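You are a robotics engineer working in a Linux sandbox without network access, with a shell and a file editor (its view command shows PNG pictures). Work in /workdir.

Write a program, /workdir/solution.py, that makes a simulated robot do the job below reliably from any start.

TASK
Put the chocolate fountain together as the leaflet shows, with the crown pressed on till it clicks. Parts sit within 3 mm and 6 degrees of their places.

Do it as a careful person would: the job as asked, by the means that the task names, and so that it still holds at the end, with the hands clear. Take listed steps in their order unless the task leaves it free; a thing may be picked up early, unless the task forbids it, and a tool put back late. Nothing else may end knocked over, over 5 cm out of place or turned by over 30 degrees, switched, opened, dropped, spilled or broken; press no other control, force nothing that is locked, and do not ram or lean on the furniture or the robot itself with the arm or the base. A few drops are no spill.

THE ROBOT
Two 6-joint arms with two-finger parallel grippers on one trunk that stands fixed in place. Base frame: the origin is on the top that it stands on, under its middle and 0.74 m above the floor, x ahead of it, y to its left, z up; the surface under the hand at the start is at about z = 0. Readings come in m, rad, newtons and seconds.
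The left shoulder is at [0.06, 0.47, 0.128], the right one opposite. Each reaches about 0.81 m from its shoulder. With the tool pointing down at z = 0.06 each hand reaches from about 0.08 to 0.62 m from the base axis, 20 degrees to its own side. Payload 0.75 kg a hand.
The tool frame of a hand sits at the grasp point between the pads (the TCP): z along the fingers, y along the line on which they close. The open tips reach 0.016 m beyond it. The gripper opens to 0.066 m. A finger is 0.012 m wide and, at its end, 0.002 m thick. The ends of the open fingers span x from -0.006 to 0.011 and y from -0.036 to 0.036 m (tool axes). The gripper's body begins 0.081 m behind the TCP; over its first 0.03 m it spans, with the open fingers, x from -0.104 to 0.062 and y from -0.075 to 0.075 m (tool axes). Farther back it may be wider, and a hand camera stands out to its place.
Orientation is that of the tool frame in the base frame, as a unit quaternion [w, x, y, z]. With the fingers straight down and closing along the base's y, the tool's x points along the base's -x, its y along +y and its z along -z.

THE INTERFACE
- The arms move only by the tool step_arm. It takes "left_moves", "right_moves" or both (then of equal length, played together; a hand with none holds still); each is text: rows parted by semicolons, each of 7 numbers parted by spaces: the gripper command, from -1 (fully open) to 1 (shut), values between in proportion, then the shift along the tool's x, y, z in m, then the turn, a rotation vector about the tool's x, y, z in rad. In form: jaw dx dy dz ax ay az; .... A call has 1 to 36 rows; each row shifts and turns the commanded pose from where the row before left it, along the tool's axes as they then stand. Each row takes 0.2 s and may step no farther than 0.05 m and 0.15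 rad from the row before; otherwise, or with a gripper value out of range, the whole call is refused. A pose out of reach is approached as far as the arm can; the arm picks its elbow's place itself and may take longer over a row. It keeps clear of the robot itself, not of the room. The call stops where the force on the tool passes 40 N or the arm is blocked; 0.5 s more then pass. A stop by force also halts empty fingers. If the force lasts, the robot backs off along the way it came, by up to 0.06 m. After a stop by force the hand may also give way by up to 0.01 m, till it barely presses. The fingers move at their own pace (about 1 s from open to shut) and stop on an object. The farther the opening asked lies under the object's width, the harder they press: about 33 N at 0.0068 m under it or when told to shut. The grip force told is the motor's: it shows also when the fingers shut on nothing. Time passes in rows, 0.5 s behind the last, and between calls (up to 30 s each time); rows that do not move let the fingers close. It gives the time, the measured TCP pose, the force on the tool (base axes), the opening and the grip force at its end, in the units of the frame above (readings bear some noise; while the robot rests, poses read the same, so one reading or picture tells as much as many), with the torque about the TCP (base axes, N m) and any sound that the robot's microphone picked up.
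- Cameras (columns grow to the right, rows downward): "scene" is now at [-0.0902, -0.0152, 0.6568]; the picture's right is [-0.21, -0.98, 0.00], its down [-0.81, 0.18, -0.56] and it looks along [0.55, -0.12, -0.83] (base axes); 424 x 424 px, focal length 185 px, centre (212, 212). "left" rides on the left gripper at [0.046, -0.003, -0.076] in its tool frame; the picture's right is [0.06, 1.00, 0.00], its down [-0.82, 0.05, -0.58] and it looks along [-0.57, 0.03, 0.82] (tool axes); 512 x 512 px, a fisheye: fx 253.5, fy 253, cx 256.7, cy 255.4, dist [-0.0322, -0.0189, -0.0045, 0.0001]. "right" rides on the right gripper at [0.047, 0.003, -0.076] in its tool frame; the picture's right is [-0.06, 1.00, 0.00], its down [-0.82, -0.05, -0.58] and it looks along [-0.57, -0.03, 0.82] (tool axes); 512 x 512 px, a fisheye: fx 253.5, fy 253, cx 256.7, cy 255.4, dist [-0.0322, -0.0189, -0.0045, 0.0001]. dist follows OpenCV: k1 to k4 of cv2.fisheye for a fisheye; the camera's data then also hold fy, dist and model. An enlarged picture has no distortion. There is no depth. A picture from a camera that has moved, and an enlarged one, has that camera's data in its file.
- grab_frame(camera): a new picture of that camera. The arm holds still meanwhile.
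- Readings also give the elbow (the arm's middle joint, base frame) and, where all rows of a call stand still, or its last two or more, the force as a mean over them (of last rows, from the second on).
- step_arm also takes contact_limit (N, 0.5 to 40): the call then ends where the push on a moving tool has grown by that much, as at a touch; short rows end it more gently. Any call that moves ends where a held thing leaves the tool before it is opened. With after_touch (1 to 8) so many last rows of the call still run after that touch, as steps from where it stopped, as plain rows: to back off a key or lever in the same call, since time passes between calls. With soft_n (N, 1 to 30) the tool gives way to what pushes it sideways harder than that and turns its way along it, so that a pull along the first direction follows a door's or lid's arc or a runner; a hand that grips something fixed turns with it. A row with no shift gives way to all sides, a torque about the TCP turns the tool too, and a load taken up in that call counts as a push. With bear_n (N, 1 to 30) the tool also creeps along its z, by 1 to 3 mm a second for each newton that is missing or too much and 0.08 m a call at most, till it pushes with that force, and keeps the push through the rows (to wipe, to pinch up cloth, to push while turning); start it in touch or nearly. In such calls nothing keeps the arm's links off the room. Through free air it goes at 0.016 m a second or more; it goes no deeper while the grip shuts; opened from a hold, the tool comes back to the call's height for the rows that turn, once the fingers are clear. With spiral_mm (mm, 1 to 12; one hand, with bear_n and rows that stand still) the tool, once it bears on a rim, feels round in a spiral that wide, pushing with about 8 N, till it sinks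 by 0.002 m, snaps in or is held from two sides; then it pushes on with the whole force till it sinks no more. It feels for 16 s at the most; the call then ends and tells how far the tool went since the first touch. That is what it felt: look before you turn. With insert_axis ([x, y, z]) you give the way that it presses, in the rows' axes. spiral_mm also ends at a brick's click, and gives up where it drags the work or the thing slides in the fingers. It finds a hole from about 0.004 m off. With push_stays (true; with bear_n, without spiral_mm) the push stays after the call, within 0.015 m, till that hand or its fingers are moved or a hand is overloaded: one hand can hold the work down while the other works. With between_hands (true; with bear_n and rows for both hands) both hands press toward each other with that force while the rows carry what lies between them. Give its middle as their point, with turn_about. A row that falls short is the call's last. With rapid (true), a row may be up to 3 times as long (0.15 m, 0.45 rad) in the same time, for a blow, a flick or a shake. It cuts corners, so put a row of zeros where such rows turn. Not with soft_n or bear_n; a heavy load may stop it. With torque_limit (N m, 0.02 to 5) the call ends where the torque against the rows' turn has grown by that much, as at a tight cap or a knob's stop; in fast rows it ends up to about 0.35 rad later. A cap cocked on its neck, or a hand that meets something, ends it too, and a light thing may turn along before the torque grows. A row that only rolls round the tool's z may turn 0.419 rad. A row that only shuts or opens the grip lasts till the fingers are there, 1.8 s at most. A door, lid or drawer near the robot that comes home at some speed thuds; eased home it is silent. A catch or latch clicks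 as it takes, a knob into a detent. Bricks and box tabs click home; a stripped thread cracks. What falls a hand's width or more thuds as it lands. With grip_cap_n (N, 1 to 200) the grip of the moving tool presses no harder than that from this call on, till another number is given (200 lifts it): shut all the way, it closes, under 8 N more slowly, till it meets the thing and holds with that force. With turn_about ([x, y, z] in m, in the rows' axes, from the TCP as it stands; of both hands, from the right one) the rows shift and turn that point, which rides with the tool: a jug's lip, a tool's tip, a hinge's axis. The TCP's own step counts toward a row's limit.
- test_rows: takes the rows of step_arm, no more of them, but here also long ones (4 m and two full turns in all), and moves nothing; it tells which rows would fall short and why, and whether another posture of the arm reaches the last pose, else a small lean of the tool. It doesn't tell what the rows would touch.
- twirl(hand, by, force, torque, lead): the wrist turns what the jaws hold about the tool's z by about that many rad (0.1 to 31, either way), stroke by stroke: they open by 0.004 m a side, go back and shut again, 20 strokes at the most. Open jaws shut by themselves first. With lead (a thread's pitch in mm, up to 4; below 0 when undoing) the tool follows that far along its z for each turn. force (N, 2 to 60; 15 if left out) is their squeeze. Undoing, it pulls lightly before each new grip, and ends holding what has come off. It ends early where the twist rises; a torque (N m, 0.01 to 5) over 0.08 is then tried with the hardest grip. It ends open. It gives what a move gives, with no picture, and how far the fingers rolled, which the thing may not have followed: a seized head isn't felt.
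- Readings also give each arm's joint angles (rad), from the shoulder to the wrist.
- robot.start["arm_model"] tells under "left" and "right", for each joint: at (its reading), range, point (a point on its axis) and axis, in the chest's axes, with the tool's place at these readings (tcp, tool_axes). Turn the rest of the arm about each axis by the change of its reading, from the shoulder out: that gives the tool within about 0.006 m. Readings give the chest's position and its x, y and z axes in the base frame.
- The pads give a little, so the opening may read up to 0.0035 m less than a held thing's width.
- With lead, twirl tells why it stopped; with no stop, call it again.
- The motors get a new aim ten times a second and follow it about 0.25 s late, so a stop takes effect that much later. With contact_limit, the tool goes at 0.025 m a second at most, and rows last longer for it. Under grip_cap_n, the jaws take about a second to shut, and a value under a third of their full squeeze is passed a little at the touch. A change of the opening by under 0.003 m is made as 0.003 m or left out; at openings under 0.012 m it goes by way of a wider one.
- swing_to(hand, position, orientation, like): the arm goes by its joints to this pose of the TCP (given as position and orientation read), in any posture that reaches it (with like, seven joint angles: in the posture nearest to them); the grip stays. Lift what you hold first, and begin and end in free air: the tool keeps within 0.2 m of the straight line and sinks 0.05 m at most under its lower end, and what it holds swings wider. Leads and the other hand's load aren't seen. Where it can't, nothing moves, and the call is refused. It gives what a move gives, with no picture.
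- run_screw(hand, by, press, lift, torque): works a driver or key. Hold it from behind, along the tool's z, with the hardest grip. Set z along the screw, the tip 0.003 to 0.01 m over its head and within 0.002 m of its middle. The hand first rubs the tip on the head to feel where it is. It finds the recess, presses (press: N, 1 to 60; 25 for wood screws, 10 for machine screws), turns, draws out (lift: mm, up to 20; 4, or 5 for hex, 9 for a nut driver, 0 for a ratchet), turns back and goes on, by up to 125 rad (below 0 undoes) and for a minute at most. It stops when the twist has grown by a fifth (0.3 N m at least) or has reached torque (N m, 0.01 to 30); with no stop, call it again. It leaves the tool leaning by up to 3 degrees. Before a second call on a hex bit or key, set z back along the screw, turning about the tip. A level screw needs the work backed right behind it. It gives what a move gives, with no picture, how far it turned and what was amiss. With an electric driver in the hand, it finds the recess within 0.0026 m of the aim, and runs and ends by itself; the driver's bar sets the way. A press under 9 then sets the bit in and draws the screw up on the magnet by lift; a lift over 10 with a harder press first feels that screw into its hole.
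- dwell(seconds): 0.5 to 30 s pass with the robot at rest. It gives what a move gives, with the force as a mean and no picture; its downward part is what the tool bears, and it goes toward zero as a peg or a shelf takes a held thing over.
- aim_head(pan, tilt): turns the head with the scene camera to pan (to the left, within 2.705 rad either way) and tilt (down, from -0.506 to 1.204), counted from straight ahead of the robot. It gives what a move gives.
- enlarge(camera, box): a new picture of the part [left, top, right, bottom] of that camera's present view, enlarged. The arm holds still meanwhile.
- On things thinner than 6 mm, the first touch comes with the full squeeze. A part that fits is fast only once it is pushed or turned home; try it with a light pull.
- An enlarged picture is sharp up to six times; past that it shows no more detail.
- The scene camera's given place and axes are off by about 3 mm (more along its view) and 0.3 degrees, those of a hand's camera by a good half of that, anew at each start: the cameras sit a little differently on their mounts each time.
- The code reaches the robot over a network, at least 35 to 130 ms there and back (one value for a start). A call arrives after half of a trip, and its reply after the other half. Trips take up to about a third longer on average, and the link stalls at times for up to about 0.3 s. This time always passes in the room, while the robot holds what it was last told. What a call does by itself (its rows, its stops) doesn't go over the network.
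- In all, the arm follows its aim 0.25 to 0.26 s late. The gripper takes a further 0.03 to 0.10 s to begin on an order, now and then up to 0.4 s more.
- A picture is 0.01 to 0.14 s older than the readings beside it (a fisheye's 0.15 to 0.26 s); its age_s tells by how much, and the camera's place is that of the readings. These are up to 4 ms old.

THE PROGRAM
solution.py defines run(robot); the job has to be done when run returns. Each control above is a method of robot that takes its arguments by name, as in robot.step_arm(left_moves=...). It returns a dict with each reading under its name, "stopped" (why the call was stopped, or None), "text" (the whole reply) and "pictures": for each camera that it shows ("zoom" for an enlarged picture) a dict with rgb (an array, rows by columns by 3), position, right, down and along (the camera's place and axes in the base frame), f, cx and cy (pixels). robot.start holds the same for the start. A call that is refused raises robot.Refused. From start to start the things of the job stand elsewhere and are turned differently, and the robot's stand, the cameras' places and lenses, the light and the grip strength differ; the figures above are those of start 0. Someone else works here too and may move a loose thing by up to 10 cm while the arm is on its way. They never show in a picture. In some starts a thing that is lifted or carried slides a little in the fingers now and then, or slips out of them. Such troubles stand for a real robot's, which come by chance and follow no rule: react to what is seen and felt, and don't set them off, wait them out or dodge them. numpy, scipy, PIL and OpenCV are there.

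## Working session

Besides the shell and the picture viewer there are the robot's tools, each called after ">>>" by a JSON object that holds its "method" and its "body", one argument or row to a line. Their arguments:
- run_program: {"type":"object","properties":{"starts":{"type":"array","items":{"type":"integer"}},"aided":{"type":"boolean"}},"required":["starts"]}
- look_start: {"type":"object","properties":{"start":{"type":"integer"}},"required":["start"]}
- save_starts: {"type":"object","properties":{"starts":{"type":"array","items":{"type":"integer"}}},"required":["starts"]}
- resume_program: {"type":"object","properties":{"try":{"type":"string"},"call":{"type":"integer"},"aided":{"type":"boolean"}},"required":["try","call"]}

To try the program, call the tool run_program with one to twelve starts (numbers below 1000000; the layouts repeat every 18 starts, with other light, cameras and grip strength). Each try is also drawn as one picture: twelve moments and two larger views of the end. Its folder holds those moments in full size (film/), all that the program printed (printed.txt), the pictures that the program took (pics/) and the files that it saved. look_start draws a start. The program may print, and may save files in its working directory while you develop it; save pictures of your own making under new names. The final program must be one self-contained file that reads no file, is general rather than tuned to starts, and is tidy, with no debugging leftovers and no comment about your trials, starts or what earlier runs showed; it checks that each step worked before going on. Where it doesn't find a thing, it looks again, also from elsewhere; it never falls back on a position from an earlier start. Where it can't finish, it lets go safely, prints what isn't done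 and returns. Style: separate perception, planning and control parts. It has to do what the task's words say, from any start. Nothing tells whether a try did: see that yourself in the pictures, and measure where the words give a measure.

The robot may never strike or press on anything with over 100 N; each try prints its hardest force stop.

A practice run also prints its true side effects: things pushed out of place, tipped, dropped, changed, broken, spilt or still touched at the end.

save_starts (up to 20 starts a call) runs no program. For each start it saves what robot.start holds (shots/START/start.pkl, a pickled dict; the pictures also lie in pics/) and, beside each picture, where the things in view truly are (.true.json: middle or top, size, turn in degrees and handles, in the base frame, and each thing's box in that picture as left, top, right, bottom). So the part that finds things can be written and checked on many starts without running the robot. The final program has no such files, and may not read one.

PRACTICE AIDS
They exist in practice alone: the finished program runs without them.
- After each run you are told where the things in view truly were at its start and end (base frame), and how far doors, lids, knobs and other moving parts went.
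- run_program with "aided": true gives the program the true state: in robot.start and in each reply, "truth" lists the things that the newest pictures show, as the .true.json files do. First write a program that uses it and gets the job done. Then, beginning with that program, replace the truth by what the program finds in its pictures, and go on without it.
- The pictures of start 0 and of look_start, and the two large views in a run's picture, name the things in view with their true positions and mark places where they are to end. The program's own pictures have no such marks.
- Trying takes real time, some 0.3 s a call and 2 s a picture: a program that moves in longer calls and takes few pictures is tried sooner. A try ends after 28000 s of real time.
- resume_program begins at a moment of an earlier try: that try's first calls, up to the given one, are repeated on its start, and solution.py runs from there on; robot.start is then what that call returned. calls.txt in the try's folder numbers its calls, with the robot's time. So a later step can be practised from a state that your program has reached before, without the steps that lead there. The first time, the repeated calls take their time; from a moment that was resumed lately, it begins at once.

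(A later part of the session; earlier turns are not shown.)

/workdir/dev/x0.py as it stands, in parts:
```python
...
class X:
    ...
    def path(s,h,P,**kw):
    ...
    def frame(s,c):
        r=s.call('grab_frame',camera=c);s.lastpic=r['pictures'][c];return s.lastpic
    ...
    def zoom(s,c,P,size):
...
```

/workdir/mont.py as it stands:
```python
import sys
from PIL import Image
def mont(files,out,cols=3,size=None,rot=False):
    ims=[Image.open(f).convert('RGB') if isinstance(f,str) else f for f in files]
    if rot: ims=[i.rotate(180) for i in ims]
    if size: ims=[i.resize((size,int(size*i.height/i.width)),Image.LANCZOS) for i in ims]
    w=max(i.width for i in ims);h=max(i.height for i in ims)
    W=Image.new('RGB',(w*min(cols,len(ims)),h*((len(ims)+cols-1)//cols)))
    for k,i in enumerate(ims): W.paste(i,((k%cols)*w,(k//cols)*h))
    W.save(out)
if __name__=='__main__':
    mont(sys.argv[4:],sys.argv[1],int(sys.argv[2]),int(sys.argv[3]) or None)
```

```bash
cd /workdir; head -62 runs/005_start0/printed.txt | sed -e "s/'size': \[[^]]*\], //" -e 's/ q \[.*//' | cut -c1-170; python3 -c "
from mont import mont
import glob
f=sorted(glob.glob('runs/005_start0/pics/*zoom.png'))
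mont(f[0::3][:5]+f[2::3][:5]+[f[17],f[20]],'pics/a.png',4,450,True)
"
```

```text
11 crown left p [0.2197 0.3625 0.0246] err [-2.4 -0.8 -1.3] [-0.7  0.4 -0.2] F [-0.2, 1.6, -2.3] gap 0.066 0.1
13 shut left p [0.2198 0.3623 0.0247] err [-2.3 -1.  -1.2] [-0.7  0.4 -0.1] F [-0.5, -0.7, -0.4] gap 0.0508 33.3
{'name': 'crown', 'centre': [0.224, 0.363, 0.011], 'yaw': -13.0, 'tilt': 0, 'foot_top_z': [0.0, 0.022]}
16 up left p [0.2199 0.3619 0.2338] err [-2.1  1.9 -6.2] [-0.6  0.5 -0.3] F [-1.5, -1.0, -3.9] gap 0.0508 32.6
{'name': 'crown', 'centre': [0.225, 0.361, 0.22], 'yaw': -14.0, 'tilt': 1, 'foot_top_z': [0.209, 0.232]}
{'name': 'crown', 'centre': [0.224, 0.142, 0.285], 'yaw': -59.0, 'tilt': 1, 'foot_top_z': [0.273, 0.297]}
{'name': 'crown', 'centre': [0.22, 0.125, 0.302], 'yaw': -12.0, 'tilt': 82, 'foot_top_z': [0.264, 0.339]}
{'name': 'crown', 'centre': [0.226, 0.361, 0.011], 'yaw': -14.0, 'tilt': 0, 'foot_top_z': [0.0, 0.022]}
48 auger guide left p [0.3302 0.3487 0.0324] err [-0.  -3.1 -2.6] [-1.1  0.5 -0.6] F [6.1, -2.7, -1.7] gap 0.066 0.1
50 shut left p [0.3303 0.3491 0.0324] err [ 0.1 -2.7 -2.6] [-0.9  0.2 -0.3] F [4.9, -1.3, 0.0] gap 0.0168 32.9
{'name': 'auger guide', 'centre': [0.332, 0.351, 0.017], 'yaw': -108.0, 'tilt': 0, 'foot_top_z': [0.0, 0.034]}
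53 up left p [0.3272 0.3479 0.2328] err [-2.8  0.9 -7.2] [-0.4  0.9  0.1] F [-0.7, -1.6, -3.6] gap 0.0168 32.7
{'name': 'auger guide', 'centre': [0.329, 0.349, 0.218], 'yaw': -108.0, 'tilt': 1, 'foot_top_z': [0.2, 0.235]}
{'name': 'auger guide', 'centre': [0.222, 0.144, 0.283], 'yaw': -163.0, 'tilt': 0, 'foot_top_z': [0.266, 0.3]}
{'name': 'auger guide', 'centre': [0.22, 0.125, 0.299], 'yaw': -171.0, 'tilt': 81, 'foot_top_z': [0.279, 0.32]}
{'name': 'auger guide', 'centre': [0.331, 0.349, 0.017], 'yaw': -104.0, 'tilt': 0, 'foot_top_z': [0.0, 0.034]}
84 basin left p [0.3385 0.1734 0.0205] err [-2.6 -2.3  3. ] [-0.9  0.  -0.5] F [-4.7, 4.1, 1.1] gap 0.066 0.0
86 shut left p [0.3389 0.1731 0.0204] err [-2.2 -2.6  2.9] [-0.9 -0.1 -0.5] F [-4.7, 3.4, 1.6] gap 0.0359 32.8
{'name': 'basin', 'centre': [0.343, 0.174, 0.018], 'yaw': 90.0, 'tilt': 0, 'foot_top_z': [0.0, 0.035]}
89 up left p [0.3392 0.1739 0.23  ] err [ -0.8   2.9 -10. ] [0.9 1.  0.2] F [0.1, 0.0, -5.0] gap 0.0359 32.6
{'name': 'basin', 'centre': [0.343, 0.173, 0.227], 'yaw': 90.0, 'tilt': 1, 'foot_top_z': [0.208, 0.246]}
{'name': 'basin', 'centre': [0.223, 0.14, 0.29], 'yaw': 58.0, 'tilt': 1, 'foot_top_z': [0.271, 0.308]}
{'name': 'basin', 'centre': [0.219, 0.137, 0.301], 'yaw': 17.0, 'tilt': 81, 'foot_top_z': [0.17, 0.432]}
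{'name': 'basin', 'centre': [0.343, 0.173, 0.018], 'yaw': 90.0, 'tilt': 0, 'foot_top_z': [0.0, 0.035]}
121 large tier right p [ 0.1763 -0.3161  0.0389] err [ 2.3  1.  -0.1] [ 0.2 -0.7 -0.5] F [0.1, 0.9, -1.6] gap 0.066 0.0
123 shut right p [ 0.1767 -0.3166  0.0396] err [2.7 0.5 0.6] [ 0.2 -0.6 -0.4] F [0.7, -1.1, 3.1] gap 0.0524 33.1
{'name': 'large tier', 'centre': [0.178, -0.314, 0.018], 'yaw': 174.0, 'tilt': 0, 'foot_top_z': [0.0, 0.035]}
126 up right p [ 0.1772 -0.3145  0.2339] err [-0.8 -0.5 -6.1] [-0.6 -0.  -0.2] F [0.0, 0.1, -4.8] gap 0.0524 32.8
{'name': 'large tier', 'centre': [0.181, -0.313, 0.213], 'yaw': 171.0, 'tilt': 1, 'foot_top_z': [0.193, 0.232]}
{'name': 'large tier', 'centre': [0.221, -0.135, 0.276], 'yaw': -163.0, 'tilt': 2, 'foot_top_z': [0.256, 0.297]}
{'name': 'large tier', 'centre': [0.214, -0.115, 0.286], 'yaw': 180.0, 'tilt': 77, 'foot_top_z': [0.188, 0.383]}
{'name': 'large tier', 'centre': [0.18, -0.312, 0.018], 'yaw': 173.0, 'tilt': 0, 'foot_top_z': [0.0, 0.035]}
158 middle tier right p [ 0.2345 -0.5231  0.0386] err [ 0.2  5.3 -3.2] [ 1.3 -0.3  0.1] F [1.4, 0.2, -0.8] gap 0.066 0.0
160 shut right p [ 0.2342 -0.5241  0.0391] err [-0.1  4.3 -2.7] [ 1.1 -0.2 -0.1] F [-0.4, -0.4, 0.5] gap 0.0457 33.2
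{'name': 'middle tier', 'centre': [0.235, -0.53, 0.018], 'yaw': 119.0, 'tilt': 0, 'foot_top_z': [0.0, 0.036]}
163 up right p [ 0.2328 -0.5213  0.2328] err [-3.2  2.7 -7.2] [ 1.   0.2 -0.1] F [-0.5, -0.5, -4.3] gap 0.0457 32.7
{'name': 'middle tier', 'centre': [0.232, -0.529, 0.211], 'yaw': 117.0, 'tilt': 0, 'foot_top_z': [0.194, 0.229]}
{'name': 'middle tier', 'centre': [0.222, -0.133, 0.276], 'yaw': -147.0, 'tilt': 2, 'foot_top_z': [0.256, 0.296]}
{'name': 'middle tier', 'centre': [0.214, -0.113, 0.289], 'yaw': -174.0, 'tilt': 77, 'foot_top_z': [0.208, 0.37]}
{'name': 'middle tier', 'centre': [0.234, -0.53, 0.018], 'yaw': 119.0, 'tilt': 0, 'foot_top_z': [0.0, 0.035]}
194 auger right p [ 0.4994 -0.2132  0.1615] err [ -1.1   2.5 -10.6] [-0.9  1.7 -0. ] F [5.0, 2.5, -1.0] gap 0.0656 0.0
196 shut right p [ 0.5001 -0.2121  0.1635] err [-0.4  3.6 -8.6] [-0.2  0.9  0.1] F [11.5, 7.1, 1.4] gap 0.0105 32.5
{'name': 'auger', 'centre': [0.498, -0.212, 0.098], 'yaw': -73.0, 'tilt': 2, 'foot_top_z': [0.014, 0.183]}
199 up right p [ 0.4991 -0.2139  0.2409] err [0.1 0.1 0.9] [ 0.1 -0.1 -0.1] F [-12.0, -6.0, -6.7] gap 0.0105 33.3
{'name': 'auger', 'centre': [0.496, -0.214, 0.176], 'yaw': -74.0, 'tilt': 2, 'foot_top_z': [0.091, 0.26]}
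{'name': 'auger', 'centre': [0.224, -0.137, 0.23], 'yaw': -25.0, 'tilt': 3, 'foot_top_z': [0.145, 0.315]}
{'name': 'auger', 'centre': [0.224, -0.217, 0.268], 'yaw': -13.0, 'tilt': 75, 'foot_top_z': [0.232, 0.304]}
{'name': 'auger', 'centre': [0.499, -0.217, 0.098], 'yaw': -72.0, 'tilt': 0, 'foot_top_z': [0.014, 0.182]}
231 tower right p [ 0.5182 -0.3544  0.1525] err [-1.4  0.1 -6.6] [ 0.3  0.7 -0.1] F [-1.8, -0.3, -0.4] gap 0.0658 0.0
233 shut right p [ 0.5182 -0.3542  0.1527] err [-1.4  0.3 -6.4] [ 0.3  0.7 -0.1] F [-6.4, -1.5, 0.1] gap 0.0345 32.7
{'name': 'tower', 'centre': [0.518, -0.355, 0.083], 'yaw': 179.0, 'tilt': 1, 'foot_top_z': [0.0, 0.167]}
236 up right p [ 0.516  -0.3539  0.2357] err [-2.   0.1 -4.3] [ 0.3  0.3 -0.1] F [-11.7, -3.2, -6.3] gap 0.0345 33.2
{'name': 'tower', 'centre': [0.515, -0.354, 0.166], 'yaw': 179.0, 'tilt': 0, 'foot_top_z': [0.083, 0.25]}
{'name': 'tower', 'centre': [0.222, -0.14, 0.224], 'yaw': -116.0, 'tilt': 2, 'foot_top_z': [0.14, 0.308]}
{'name': 'tower', 'centre': [0.224, -0.224, 0.258], 'yaw': -137.0, 'tilt': 69, 'foot_top_z': [0.197, 0.319]}
{'name': 'tower', 'centre': [0.495, -0.37, 0.083], 'yaw': 178.0, 'tilt': 0, 'foot_top_z': [0.0, 0.166]}
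```

View /workdir/pics/a.png

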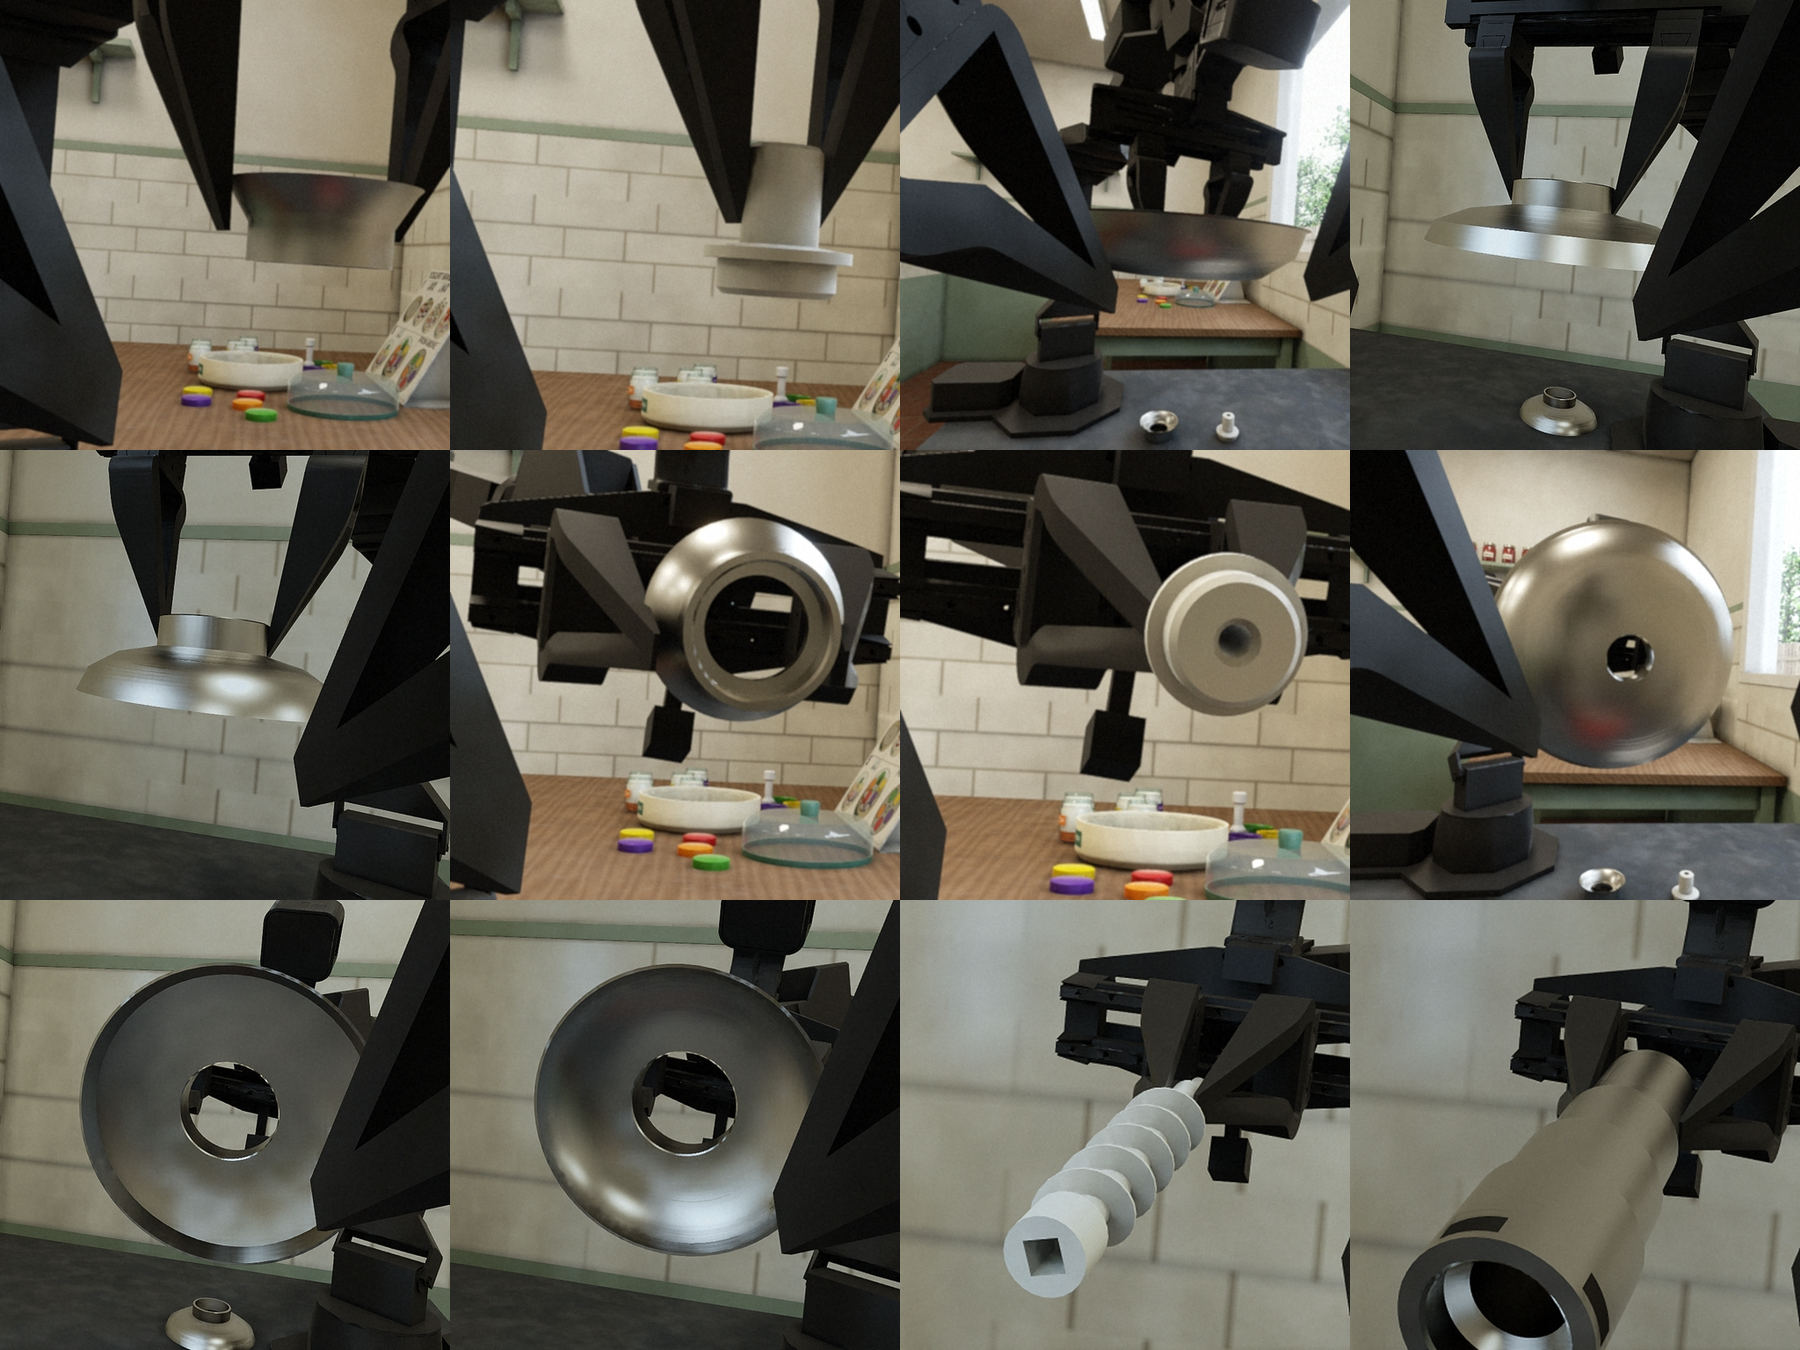

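```bash
mkdir -p /workdir/src && cd /workdir && cat > src/a_math.py <<'E'
"""Assembles the chocolate fountain in the order of its leaflet."""
import itertools

import cv2
import numpy as np
from scipy import ndimage
from scipy.spatial import ConvexHull
from scipy.spatial.transform import Rotation

MM = 1e-3
DEG = np.pi / 180
UP = np.array([0.0, 0.0, 1.0])
HANDS = ("left", "right")


# ======================================================================================
# Rigid motions
# ======================================================================================

def rot(v):
    """Rotation matrix of a rotation vector."""
    return cv2.Rodrigues(np.asarray(v, float))[0]


def rotvec(R):
    return Rotation.from_matrix(R).as_rotvec()


def pose(p=(0, 0, 0), R=None):
    T = np.eye(4)
    T[:3, 3] = p
    if R is not None:
        T[:3, :3] = R
    return T


def inv(T):
    return pose(-T[:3, :3].T @ T[:3, 3], T[:3, :3].T)


def apply(T, points):
    return np.asarray(points) @ T[:3, :3].T + T[:3, 3]


def nudge(T, twist):
    """T shifted and turned along its own axes."""
    return T @ pose(twist[:3], rot(twist[3:]))


def twist_between(A, B):
    M = inv(A) @ B
    return np.r_[M[:3, 3], rotvec(M[:3, :3])]


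def shifted(T, d):
    return pose(T[:3, 3] + d, T[:3, :3])


def turned(T, v, about):
    """T turned by the base-frame rotation vector v about a point."""
    R = rot(v)
    return pose(about + R @ (T[:3, 3] - about), R @ T[:3, :3])


def unit(v):
    return v / (np.linalg.norm(v, axis=-1, keepdims=True) + 1e-12)


def wrap(a, period=2 * np.pi):
    return (a + period / 2) % period - period / 2


def swing(a, b):
    """Rotation vector of the shortest turn that takes direction a to direction b."""
    axis = np.cross(a, b)
    return unit(axis) * np.arctan2(np.linalg.norm(axis), a @ b)


def lean(T):
    return np.arccos(np.clip(T[2, 2], -1, 1))


def heading(T):
    return np.arctan2(T[1, 0] - T[0, 1], T[0, 0] + T[1, 1])


E
cat > src/b_shapes.py <<'E'
# ======================================================================================
# Shapes
# ======================================================================================

class Lathe:
    """A turned body, from its closed profile (radius, height in mm, counter-clockwise).

    `faint` lists profile corners that give no dependable edge, `wires` further edges as
    polylines in mm."""

    def __init__(self, profile, faint=(), wires=()):
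        self.a = np.array(profile, float) * MM
        self.b = np.roll(self.a, -1, 0)
        d = self.b - self.a
        self.length = np.linalg.norm(d, axis=1)
        self.normal = np.c_[d[:, 1], -d[:, 0]] / self.length[:, None]
        self.faint = set(faint)
        self.wires = [np.array(w, float) * MM for w in wires]
        self.radius, self.height = self.a.max(0)

    def edges(self, eye, spacing):
        """Points, tangents, curve numbers and outward normals of the edges seen from eye."""
        far, towards = np.hypot(eye[0], eye[1]) + 1e-9, np.arctan2(eye[1], eye[0])
        found = []

        def add(number, phi, rz, tangent, normal):
            c, s = np.cos(phi), np.sin(phi)
            rz = np.broadcast_to(rz, (len(phi), 2))
            tr, tphi, tz = tangent
            found.append(np.c_[rz[:, 0] * c, rz[:, 0] * s, rz[:, 1],
                               tr * c - tphi * s, tr * s + tphi * c, np.full(len(phi), tz),
                               normal[0] * c, normal[0] * s, np.full(len(phi), normal[1]),
                               np.full(len(phi), number)])

        for i, (r, z) in enumerate(self.a):
            before, after = self.normal[i - 1], self.normal[i]
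            if r > 0 and i not in self.faint:
                count = max(12, int(2 * np.pi * r / spacing))
                phi = np.arange(count) * 2 * np.pi / count
                facing = [n[0] * (far * np.cos(phi - towards) - r) + n[1] * (eye[2] - z) > 0
                          for n in (before, after)]
                convex = before[0] * after[1] - before[1] * after[0] > 0
                keep = (facing[0] ^ facing[1]) & convex
                if before @ after < np.cos(28 * DEG):
                    keep |= facing[0] & facing[1]
                add(3 * i, phi[keep], (r, z), (0, 1, 0), unit(before + after))
            if after[0] > 0.05 and not {i, (i + 1) % len(self.a)} <= self.faint:
                limb = (after[0] * r - after[1] * (eye[2] - z)) / (after[0] * far)
                count = int(round(self.length[i] / spacing))
                if abs(limb) < 1 and count:
                    along = (np.arange(count)[:, None] + 0.5) / count
                    for k, side in ((1, 1), (2, -1)):
                        add(3 * i + k, np.full(count, towards + side * np.arccos(limb)),
                            self.a[i] + along * (self.b[i] - self.a[i]),
                            (-after[1], 0, after[0]), after)
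        for k, wire in enumerate(self.wires):
            run = np.r_[0, np.cumsum(np.linalg.norm(np.diff(wire, axis=0), axis=1))]
            count = max(2, int(run[-1] / spacing))
            at = (np.arange(count) + 0.5) / count * run[-1]
            piece = np.searchsorted(run, at) - 1
            tangent = unit(wire[piece + 1] - wire[piece])
            points = wire[piece] + tangent * (at - run[piece])[:, None]
            found.append(np.c_[points, tangent, np.tile(UP, (count, 1)),
                               np.full(count, 3 * len(self.a) + k)])
        rows = np.vstack(found)
        rows = rows[~self.hides(eye, rows[:, :3] + 0.25 * MM * rows[:, 6:9])]
        return rows[:, :3], rows[:, 3:6], rows[:, 9].astype(int)

    def hides(self, eye, points):
        """Which of the points this body hides from eye."""
        d = eye - points
        (x, y, z), (dx, dy, dz) = points.T[:, :, None], d.T[:, :, None]
        nr, nz = self.normal.T
        rest = (self.normal * self.a).sum(1) - nz * z
        A = nr ** 2 * (dx * dx + dy * dy) - (nz * dz) ** 2
        B = nr ** 2 * (x * dx + y * dy) + rest * nz * dz
        C = nr ** 2 * (x * x + y * y) - rest ** 2
        root = np.sqrt(np.maximum(B * B - A * C, 0))
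        A = np.where(np.abs(A) < 1e-18, 1e-18, A)
        hidden = np.zeros(len(points), bool)
        for t in ((-B + root) / A, (-B - root) / A):
            r, h = np.hypot(x + t * dx, y + t * dy) - self.a[:, 0], z + t * dz - self.a[:, 1]
            along = h * nr - r * nz
            hidden |= ((t > 0) & (t < 1) & (np.abs(r * nr + h * nz) < 1e-6)
                       & (along >= 0) & (along <= self.length)).any(1)
        return hidden


class Hull:
    """A convex body, from its corners in mm."""

    def __init__(self, corners):
        self.corners = np.array(corners, float) * MM
        self.planes = np.unique(np.round(ConvexHull(self.corners).equations, 7), axis=0)

    @classmethod
    def box(cls, x, y, z):
        return cls(list(itertools.product(x, y, z)))

    def distance(self, points):
        """A lower bound of the points' distance; below zero inside."""
        return (points @ self.planes[:, :3].T + self.planes[:, 3]).max(-1)

    def hides(self, eye, points, margin=0.0):
        start = points @ self.planes[:, :3].T + self.planes[:, 3] - margin
        rate = (eye - points) @ self.planes[:, :3].T + 1e-12
        t = -start / rate
        enter = np.where(rate < 0, t, 0).max(1)
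        leave = np.where(rate > 0, t, 1).min(1)
        return np.maximum(enter, 0) < np.minimum(leave, 1)


E
cat > src/c_picture.py <<'E'
# ======================================================================================
# Perception: pictures and their edges
# ======================================================================================

class Picture:
    """A camera picture with its lens, its stated pose and its edge maps."""

    DIRECTIONS = 8

    def __init__(self, data):
        self.rgb = np.asarray(data["rgb"])
        self.size = np.array(self.rgb.shape[1::-1])
        axes = np.column_stack([data["right"], data["down"], data["along"]])
        self.stated = pose(data["position"], Rotation.from_matrix(axes).as_matrix())
        self.focal = np.array([data["f"], data.get("fy", data["f"])], float)
        self.centre = np.array([data["cx"], data["cy"]], float) - 0.5
        self.dist = np.asarray(data["dist"]) if data.get("model") == "fisheye" else None
        self._gradient, self._maps = None, {}

    def project(self, points):
        """Pixels of points that are given in the camera's frame."""
        xy, z = points[..., :2], points[..., 2:]
        if self.dist is None:
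            return self.centre + self.focal * xy / np.maximum(z, 1e-3)
        r = np.linalg.norm(xy, axis=-1, keepdims=True) + 1e-12
        angle = np.arctan2(r, z)
        inner = np.minimum(angle, 1.25)
        bent = angle * (1 + sum(k * inner ** (2 * i + 2) for i, k in enumerate(self.dist)))
        return self.centre + self.focal * xy * bent / r

    def slopes(self, points):
        """Change of the pixels with the points: N x 2 x 3."""
        return np.stack([(self.project(points + d) - self.project(points - d)) / 2e-5
                         for d in np.eye(3) * 1e-5], -1)

    def inside(self, pixels, border=4):
        ok = ((pixels > border) & (pixels < self.size - 1 - border)).all(-1)
        if self.dist is not None:
            ok &= np.linalg.norm((pixels - self.centre) / self.focal, axis=-1) < 0.98
        return ok

    def gradient(self):
        """Slopes of brightness and of two colour differences, in units of the grain."""
        if self._gradient is None:
            r, g, b = np.moveaxis(self.rgb.astype(np.float32), -1, 0)
            layers = []
            for layer, blur, weight in ((0.3 * r + 0.5 * g + 0.2 * b, 0.8, 1.0),
                                        (r - g, 1.2, 0.4), (b - (r + g) / 2, 1.2, 0.4)):
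                layer = cv2.GaussianBlur(layer, (0, 0), blur)
                slope = np.dstack([cv2.Scharr(layer, cv2.CV_32F, 1, 0),
                                   cv2.Scharr(layer, cv2.CV_32F, 0, 1)]) / 32
                layers.append(slope * weight / max(1.48 * np.median(np.abs(slope)), 0.3))
            self._gradient = np.concatenate(layers, -1).astype(np.float32)
        return self._gradient

    def slope_across(self, pixels, normals, offsets):
        """Edge strength on lines across the given edge points: N x len(offsets)."""
        gradient, total = self.gradient(), 0
        tangents = np.c_[-normals[:, 1], normals[:, 0]]
        line = pixels[:, None] + offsets[None, :, None] * normals[:, None]
        for along in (-1.5, 0, 1.5):
            at = (line + along * tangents[:, None]).astype(np.float32)
            total = total + np.concatenate(
                [cv2.remap(np.ascontiguousarray(gradient[..., k:k + 2]), at, None, cv2.INTER_LINEAR)
                 for k in (0, 2, 4)], -1).reshape(len(pixels), len(offsets), 3, 2)
        across = np.linalg.norm((total * normals[:, None, None]).sum(-1), axis=-1) / 3
        along = np.linalg.norm((total * tangents[:, None, None]).sum(-1), axis=-1) / 3
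        return across, along

    def nearness(self, reach):
        """For each edge direction, a map of how near an edge of that direction lies, less
        what is usual round about."""
        if reach not in self._maps:
            g = self.gradient().reshape(*self.rgb.shape[:2], 3, 2)
            xx, yy = (g[..., 0] ** 2).sum(-1), (g[..., 1] ** 2).sum(-1)
            xy = (g[..., 0] * g[..., 1]).sum(-1)
            xx, yy, xy = (cv2.GaussianBlur(m, (0, 0), 0.7) for m in (xx, yy, xy))
            angle = 0.5 * np.arctan2(2 * xy, xx - yy)
            size = np.sqrt(np.hypot(xx - yy, 2 * xy))
            v, u = np.indices(size.shape, dtype=np.float32)
            crest = np.ones(size.shape, bool)
            for side in (1, -1):
                crest &= size >= cv2.remap(size, u + side * np.cos(angle), v + side * np.sin(angle),
                                           cv2.INTER_LINEAR)
            strength = crest * np.clip((size - 1.5) / (size + 2), 0, 1)
            span = np.arange(-int(2 * reach), int(2 * reach) + 1)
            maps = []
            for k in range(self.DIRECTIONS):
                off = wrap(angle - k * np.pi / self.DIRECTIONS, np.pi)
                layer = (strength * np.exp(-0.5 * (off / (14 * DEG)) ** 2)).astype(np.float32)
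                fading = 0.5 * (span / reach) ** 2
                layer = np.log(layer + 1e-4)
                layer = ndimage.grey_dilation(layer, structure=-fading[None])
                layer = np.exp(ndimage.grey_dilation(layer, structure=-fading[:, None]))
                maps.append(layer - 0.7 * cv2.GaussianBlur(layer, (0, 0), 5 * reach))
            self._maps[reach] = np.array(maps)
        return self._maps[reach]

    def score(self, pixels, normals, reach):
        """Nearness of a like-directed edge for each edge point."""
        maps = self.nearness(reach)
        k = np.rint(np.arctan2(normals[..., 1], normals[..., 0]) * self.DIRECTIONS / np.pi)
        u, v = np.moveaxis(np.clip(np.rint(pixels), 0, self.size - 1).astype(int), -1, 0)
        return maps[k.astype(int) % self.DIRECTIONS, v, u] * self.inside(pixels, 1)


E
cat > dev/util.py <<'E'
import sys,os,glob,json,pickle
sys.path.insert(0,'/workdir')
from PIL import Image
from mont import mont
def load_src(*names):
    g={}
    for n in names: exec(compile(open(f'/workdir/src/{n}.py').read(),f'/workdir/src/{n}.py','exec'),g)
    return g
import numpy as np
def load_run(d):
    """log entries, with .pic file attached to the ones that took a picture"""
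    log=pickle.load(open(d+'/log.pkl','rb'))
    files=[f for f in sorted(glob.glob(d+'/pics/*.png'),key=lambda f:int(os.path.basename(f).split('_')[0])) if not os.path.basename(f).startswith('000')]
    k=0
    for e in log:
        if e.get('cams'):
            e['file']=files[k];k+=1;e['cam']=e['kw']['camera']
    assert k==len(files),(k,len(files))
    return log
def pic_data(e):
    d=dict(list(e['cams'].values())[0]);d['rgb']=np.array(Image.open(e['file']).convert('RGB'));return d
E
python3 - <<'E'
import sys; sys.path.insert(0,'dev')
from util import *
for d in ['runs/004_start0','runs/005_start0']:
    log=load_run(d)
    print(' '.join(f"{e['n']}:{e['cam'][0]}{'Z' if 'zoom' in e['file'] else ''}" for e in log if 'file' in e))
print(log[25]['reply'].get('truth'))
E
```

```text
3:s 4:sZ 5:sZ 6:sZ 7:sZ 8:sZ 9:sZ 10:sZ 11:sZ 12:sZ 13:l 14:r 17:r 18:rZ 19:rZ 20:rZ 21:rZ 23:r 24:rZ 25:rZ 26:rZ 27:rZ 30:r 31:rZ 33:r 36:r 37:rZ 38:rZ 40:r 41:rZ 44:l 45:lZ 46:lZ 48:lZ 49:lZ 51:lZ 52:lZ 53:r
7:l 12:l 14:l 17:l 20:r 21:rZ 22:sZ 25:r 26:rZ 37:l 44:l 49:l 51:l 54:l 57:r 58:rZ 59:sZ 62:r 63:rZ 73:l 80:l 85:l 87:l 90:l 93:r 94:rZ 95:sZ 98:r 99:rZ 110:l 117:r 122:r 124:r 127:r 130:l 131:lZ 132:sZ 135:l 136:lZ 147:r 154:r 159:r 161:r 164:r 167:l 168:lZ 169:sZ 172:l 173:lZ 184:r 190:r 195:r 197:r 200:r 203:l 204:lZ 205:sZ 208:l 209:lZ 220:r 227:r 232:r 234:r 237:r 240:l 241:lZ 242:sZ 245:l 246:lZ 257:r
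[{'name': 'fountain base', 'centre': [0.235, -0.082, 0.052], 'size': [0.168, 0.168, 0.103], 'yaw': -52.0, 'tilt': 0, 'foot_top_z': [0.0, 0.103]}, {'name': 'basin', 'centre': [0.34, 0.171, 0.018], 'size': [0.184, 0.184, 0.035], 'yaw': 90.0, 'tilt': 0, 'foot_top_z': [0.0, 0.035]}, {'name': 'auger', 'centre': [0.499, -0.214, 0.098], 'size': [0.026, 0.026, 0.168], 'yaw': -74.0, 'tilt': 0, 'foot_top_z': [0.014, 0.182]}, {'name': 'tower', 'centre': [0.518, -0.354, 0.083], 'size': [0.053, 0.053, 0.166], 'yaw': 179.0, 'tilt': 0, 'foot_top_z': [0.0, 0.166]}, {'name': 'large tier', 'centre': [0.178, -0.314, 0.018], 'size': [0.14, 0.14, 0.035], 'yaw': 174.0, 'tilt': 0, 'foot_top_z': [0.0, 0.035]}, {'name': 'middle tier', 'centre': [0.236, -0.524, 0.018], 'size': [0.112, 0.112, 0.035], 'yaw': 119.0, 'tilt': 0, 'foot_top_z': [0.0, 0.035]}, {'name': 'small tier', 'centre': [0.472, -0.013, 0.018], 'size': [0.086, 0.086, 0.035], 'yaw': 168.0, 'tilt': 0, 'foot_top_z': [0.0, 0.035]}, {'name': 'auger guide', 'centre': [0.33, 0.347, 0.017], 'size': [0.034, 0.032, 0.034], 'yaw': -110.0, 'tilt': 0, 'foot_top_z': [0.0, 0.034]}, {'name': 'crown', 'centre': [0.22, 0.125, 0.301], 'size': [0.056, 0.056, 0.022], 'yaw': -13.0, 'tilt': 82, 'foot_top_z': [0.264, 0.339]}, {'name': 'drying peg', 'centre': [0.499, -0.214, 0.015], 'size': [0.09, 0.09, 0.029], 'yaw': -74.0, 'tilt': 0, 'foot_top_z': [0.0, 0.029]}]
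```

```bash
cd /workdir; cat > dev/rect.py <<'E'
import sys; sys.path.insert(0,'dev')
from util import *
globals().update(load_src('a_math','b_shapes','c_picture'))
def rect(e,name,half,halfz,scale,dz=0,dx=0,step=5):
    P=Picture(pic_data(e));t={t['name']:t for t in e['reply']['truth']}[name];c=np.array(t['centre'])+[0,0,dz*MM]
    C=P.stated;v=c-C[:3,3];r=unit(np.cross(v,UP));c=c+r*dx*MM
    xs=np.arange(-half*scale,half*scale)/scale;zs=-np.arange(-halfz*scale,halfz*scale)/scale
    G=c+xs[None,:,None]*MM*r+zs[:,None,None]*MM*UP
    im=cv2.remap(P.rgb,P.project(apply(inv(C),G)).astype(np.float32),None,cv2.INTER_CUBIC)
    im=(255*(im/255.)**0.7).astype(np.uint8)
    for x in np.arange(-(half//step)*step,half,step):
        for z in np.arange(-(halfz//step)*step,halfz,step):
            cv2.circle(im,(int((x+half)*scale),int((halfz-z)*scale)),1,(255,0,0) if x%(2*step)==0 and z%(2*step)==0 else (0,255,255),-1)
    print(name,'dist',np.linalg.norm(v),'elev',np.degrees(np.arcsin(-v[2]/np.linalg.norm(v))),t['tilt'])
    return Image.fromarray(im)
if __name__=='__main__':
    L4=load_run('runs/004_start0');L5=load_run('runs/005_start0')
    ims=[rect(L5[21],'crown',40,20,10,-2,20),rect(L5[58],'auger guide',40,20,10,-2,20),
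    rect(L5[131],'large tier',80,40,5),rect(L5[168],'middle tier',80,40,5),rect(L5[94],'basin',100,50,4,0,20),rect(L4[31],'small tier',50,25,8,0,15)]
    mont(ims,'pics/a.png',2)
E
python3 dev/rect.py
```

```text
crown dist 0.23504808018786283 elev -1.4139628555001842 1
auger guide dist 0.23549558382271205 elev -1.6303215691406343 0
large tier dist 0.22876730535633802 elev -0.20036393296018568 2
middle tier dist 0.2257122725950009 elev -0.2792298629772551 2
basin dist 0.23331978055878588 elev 0.49114122310198943 1
small tier dist 0.19825423072408818 elev 15.41570112066639 0
```

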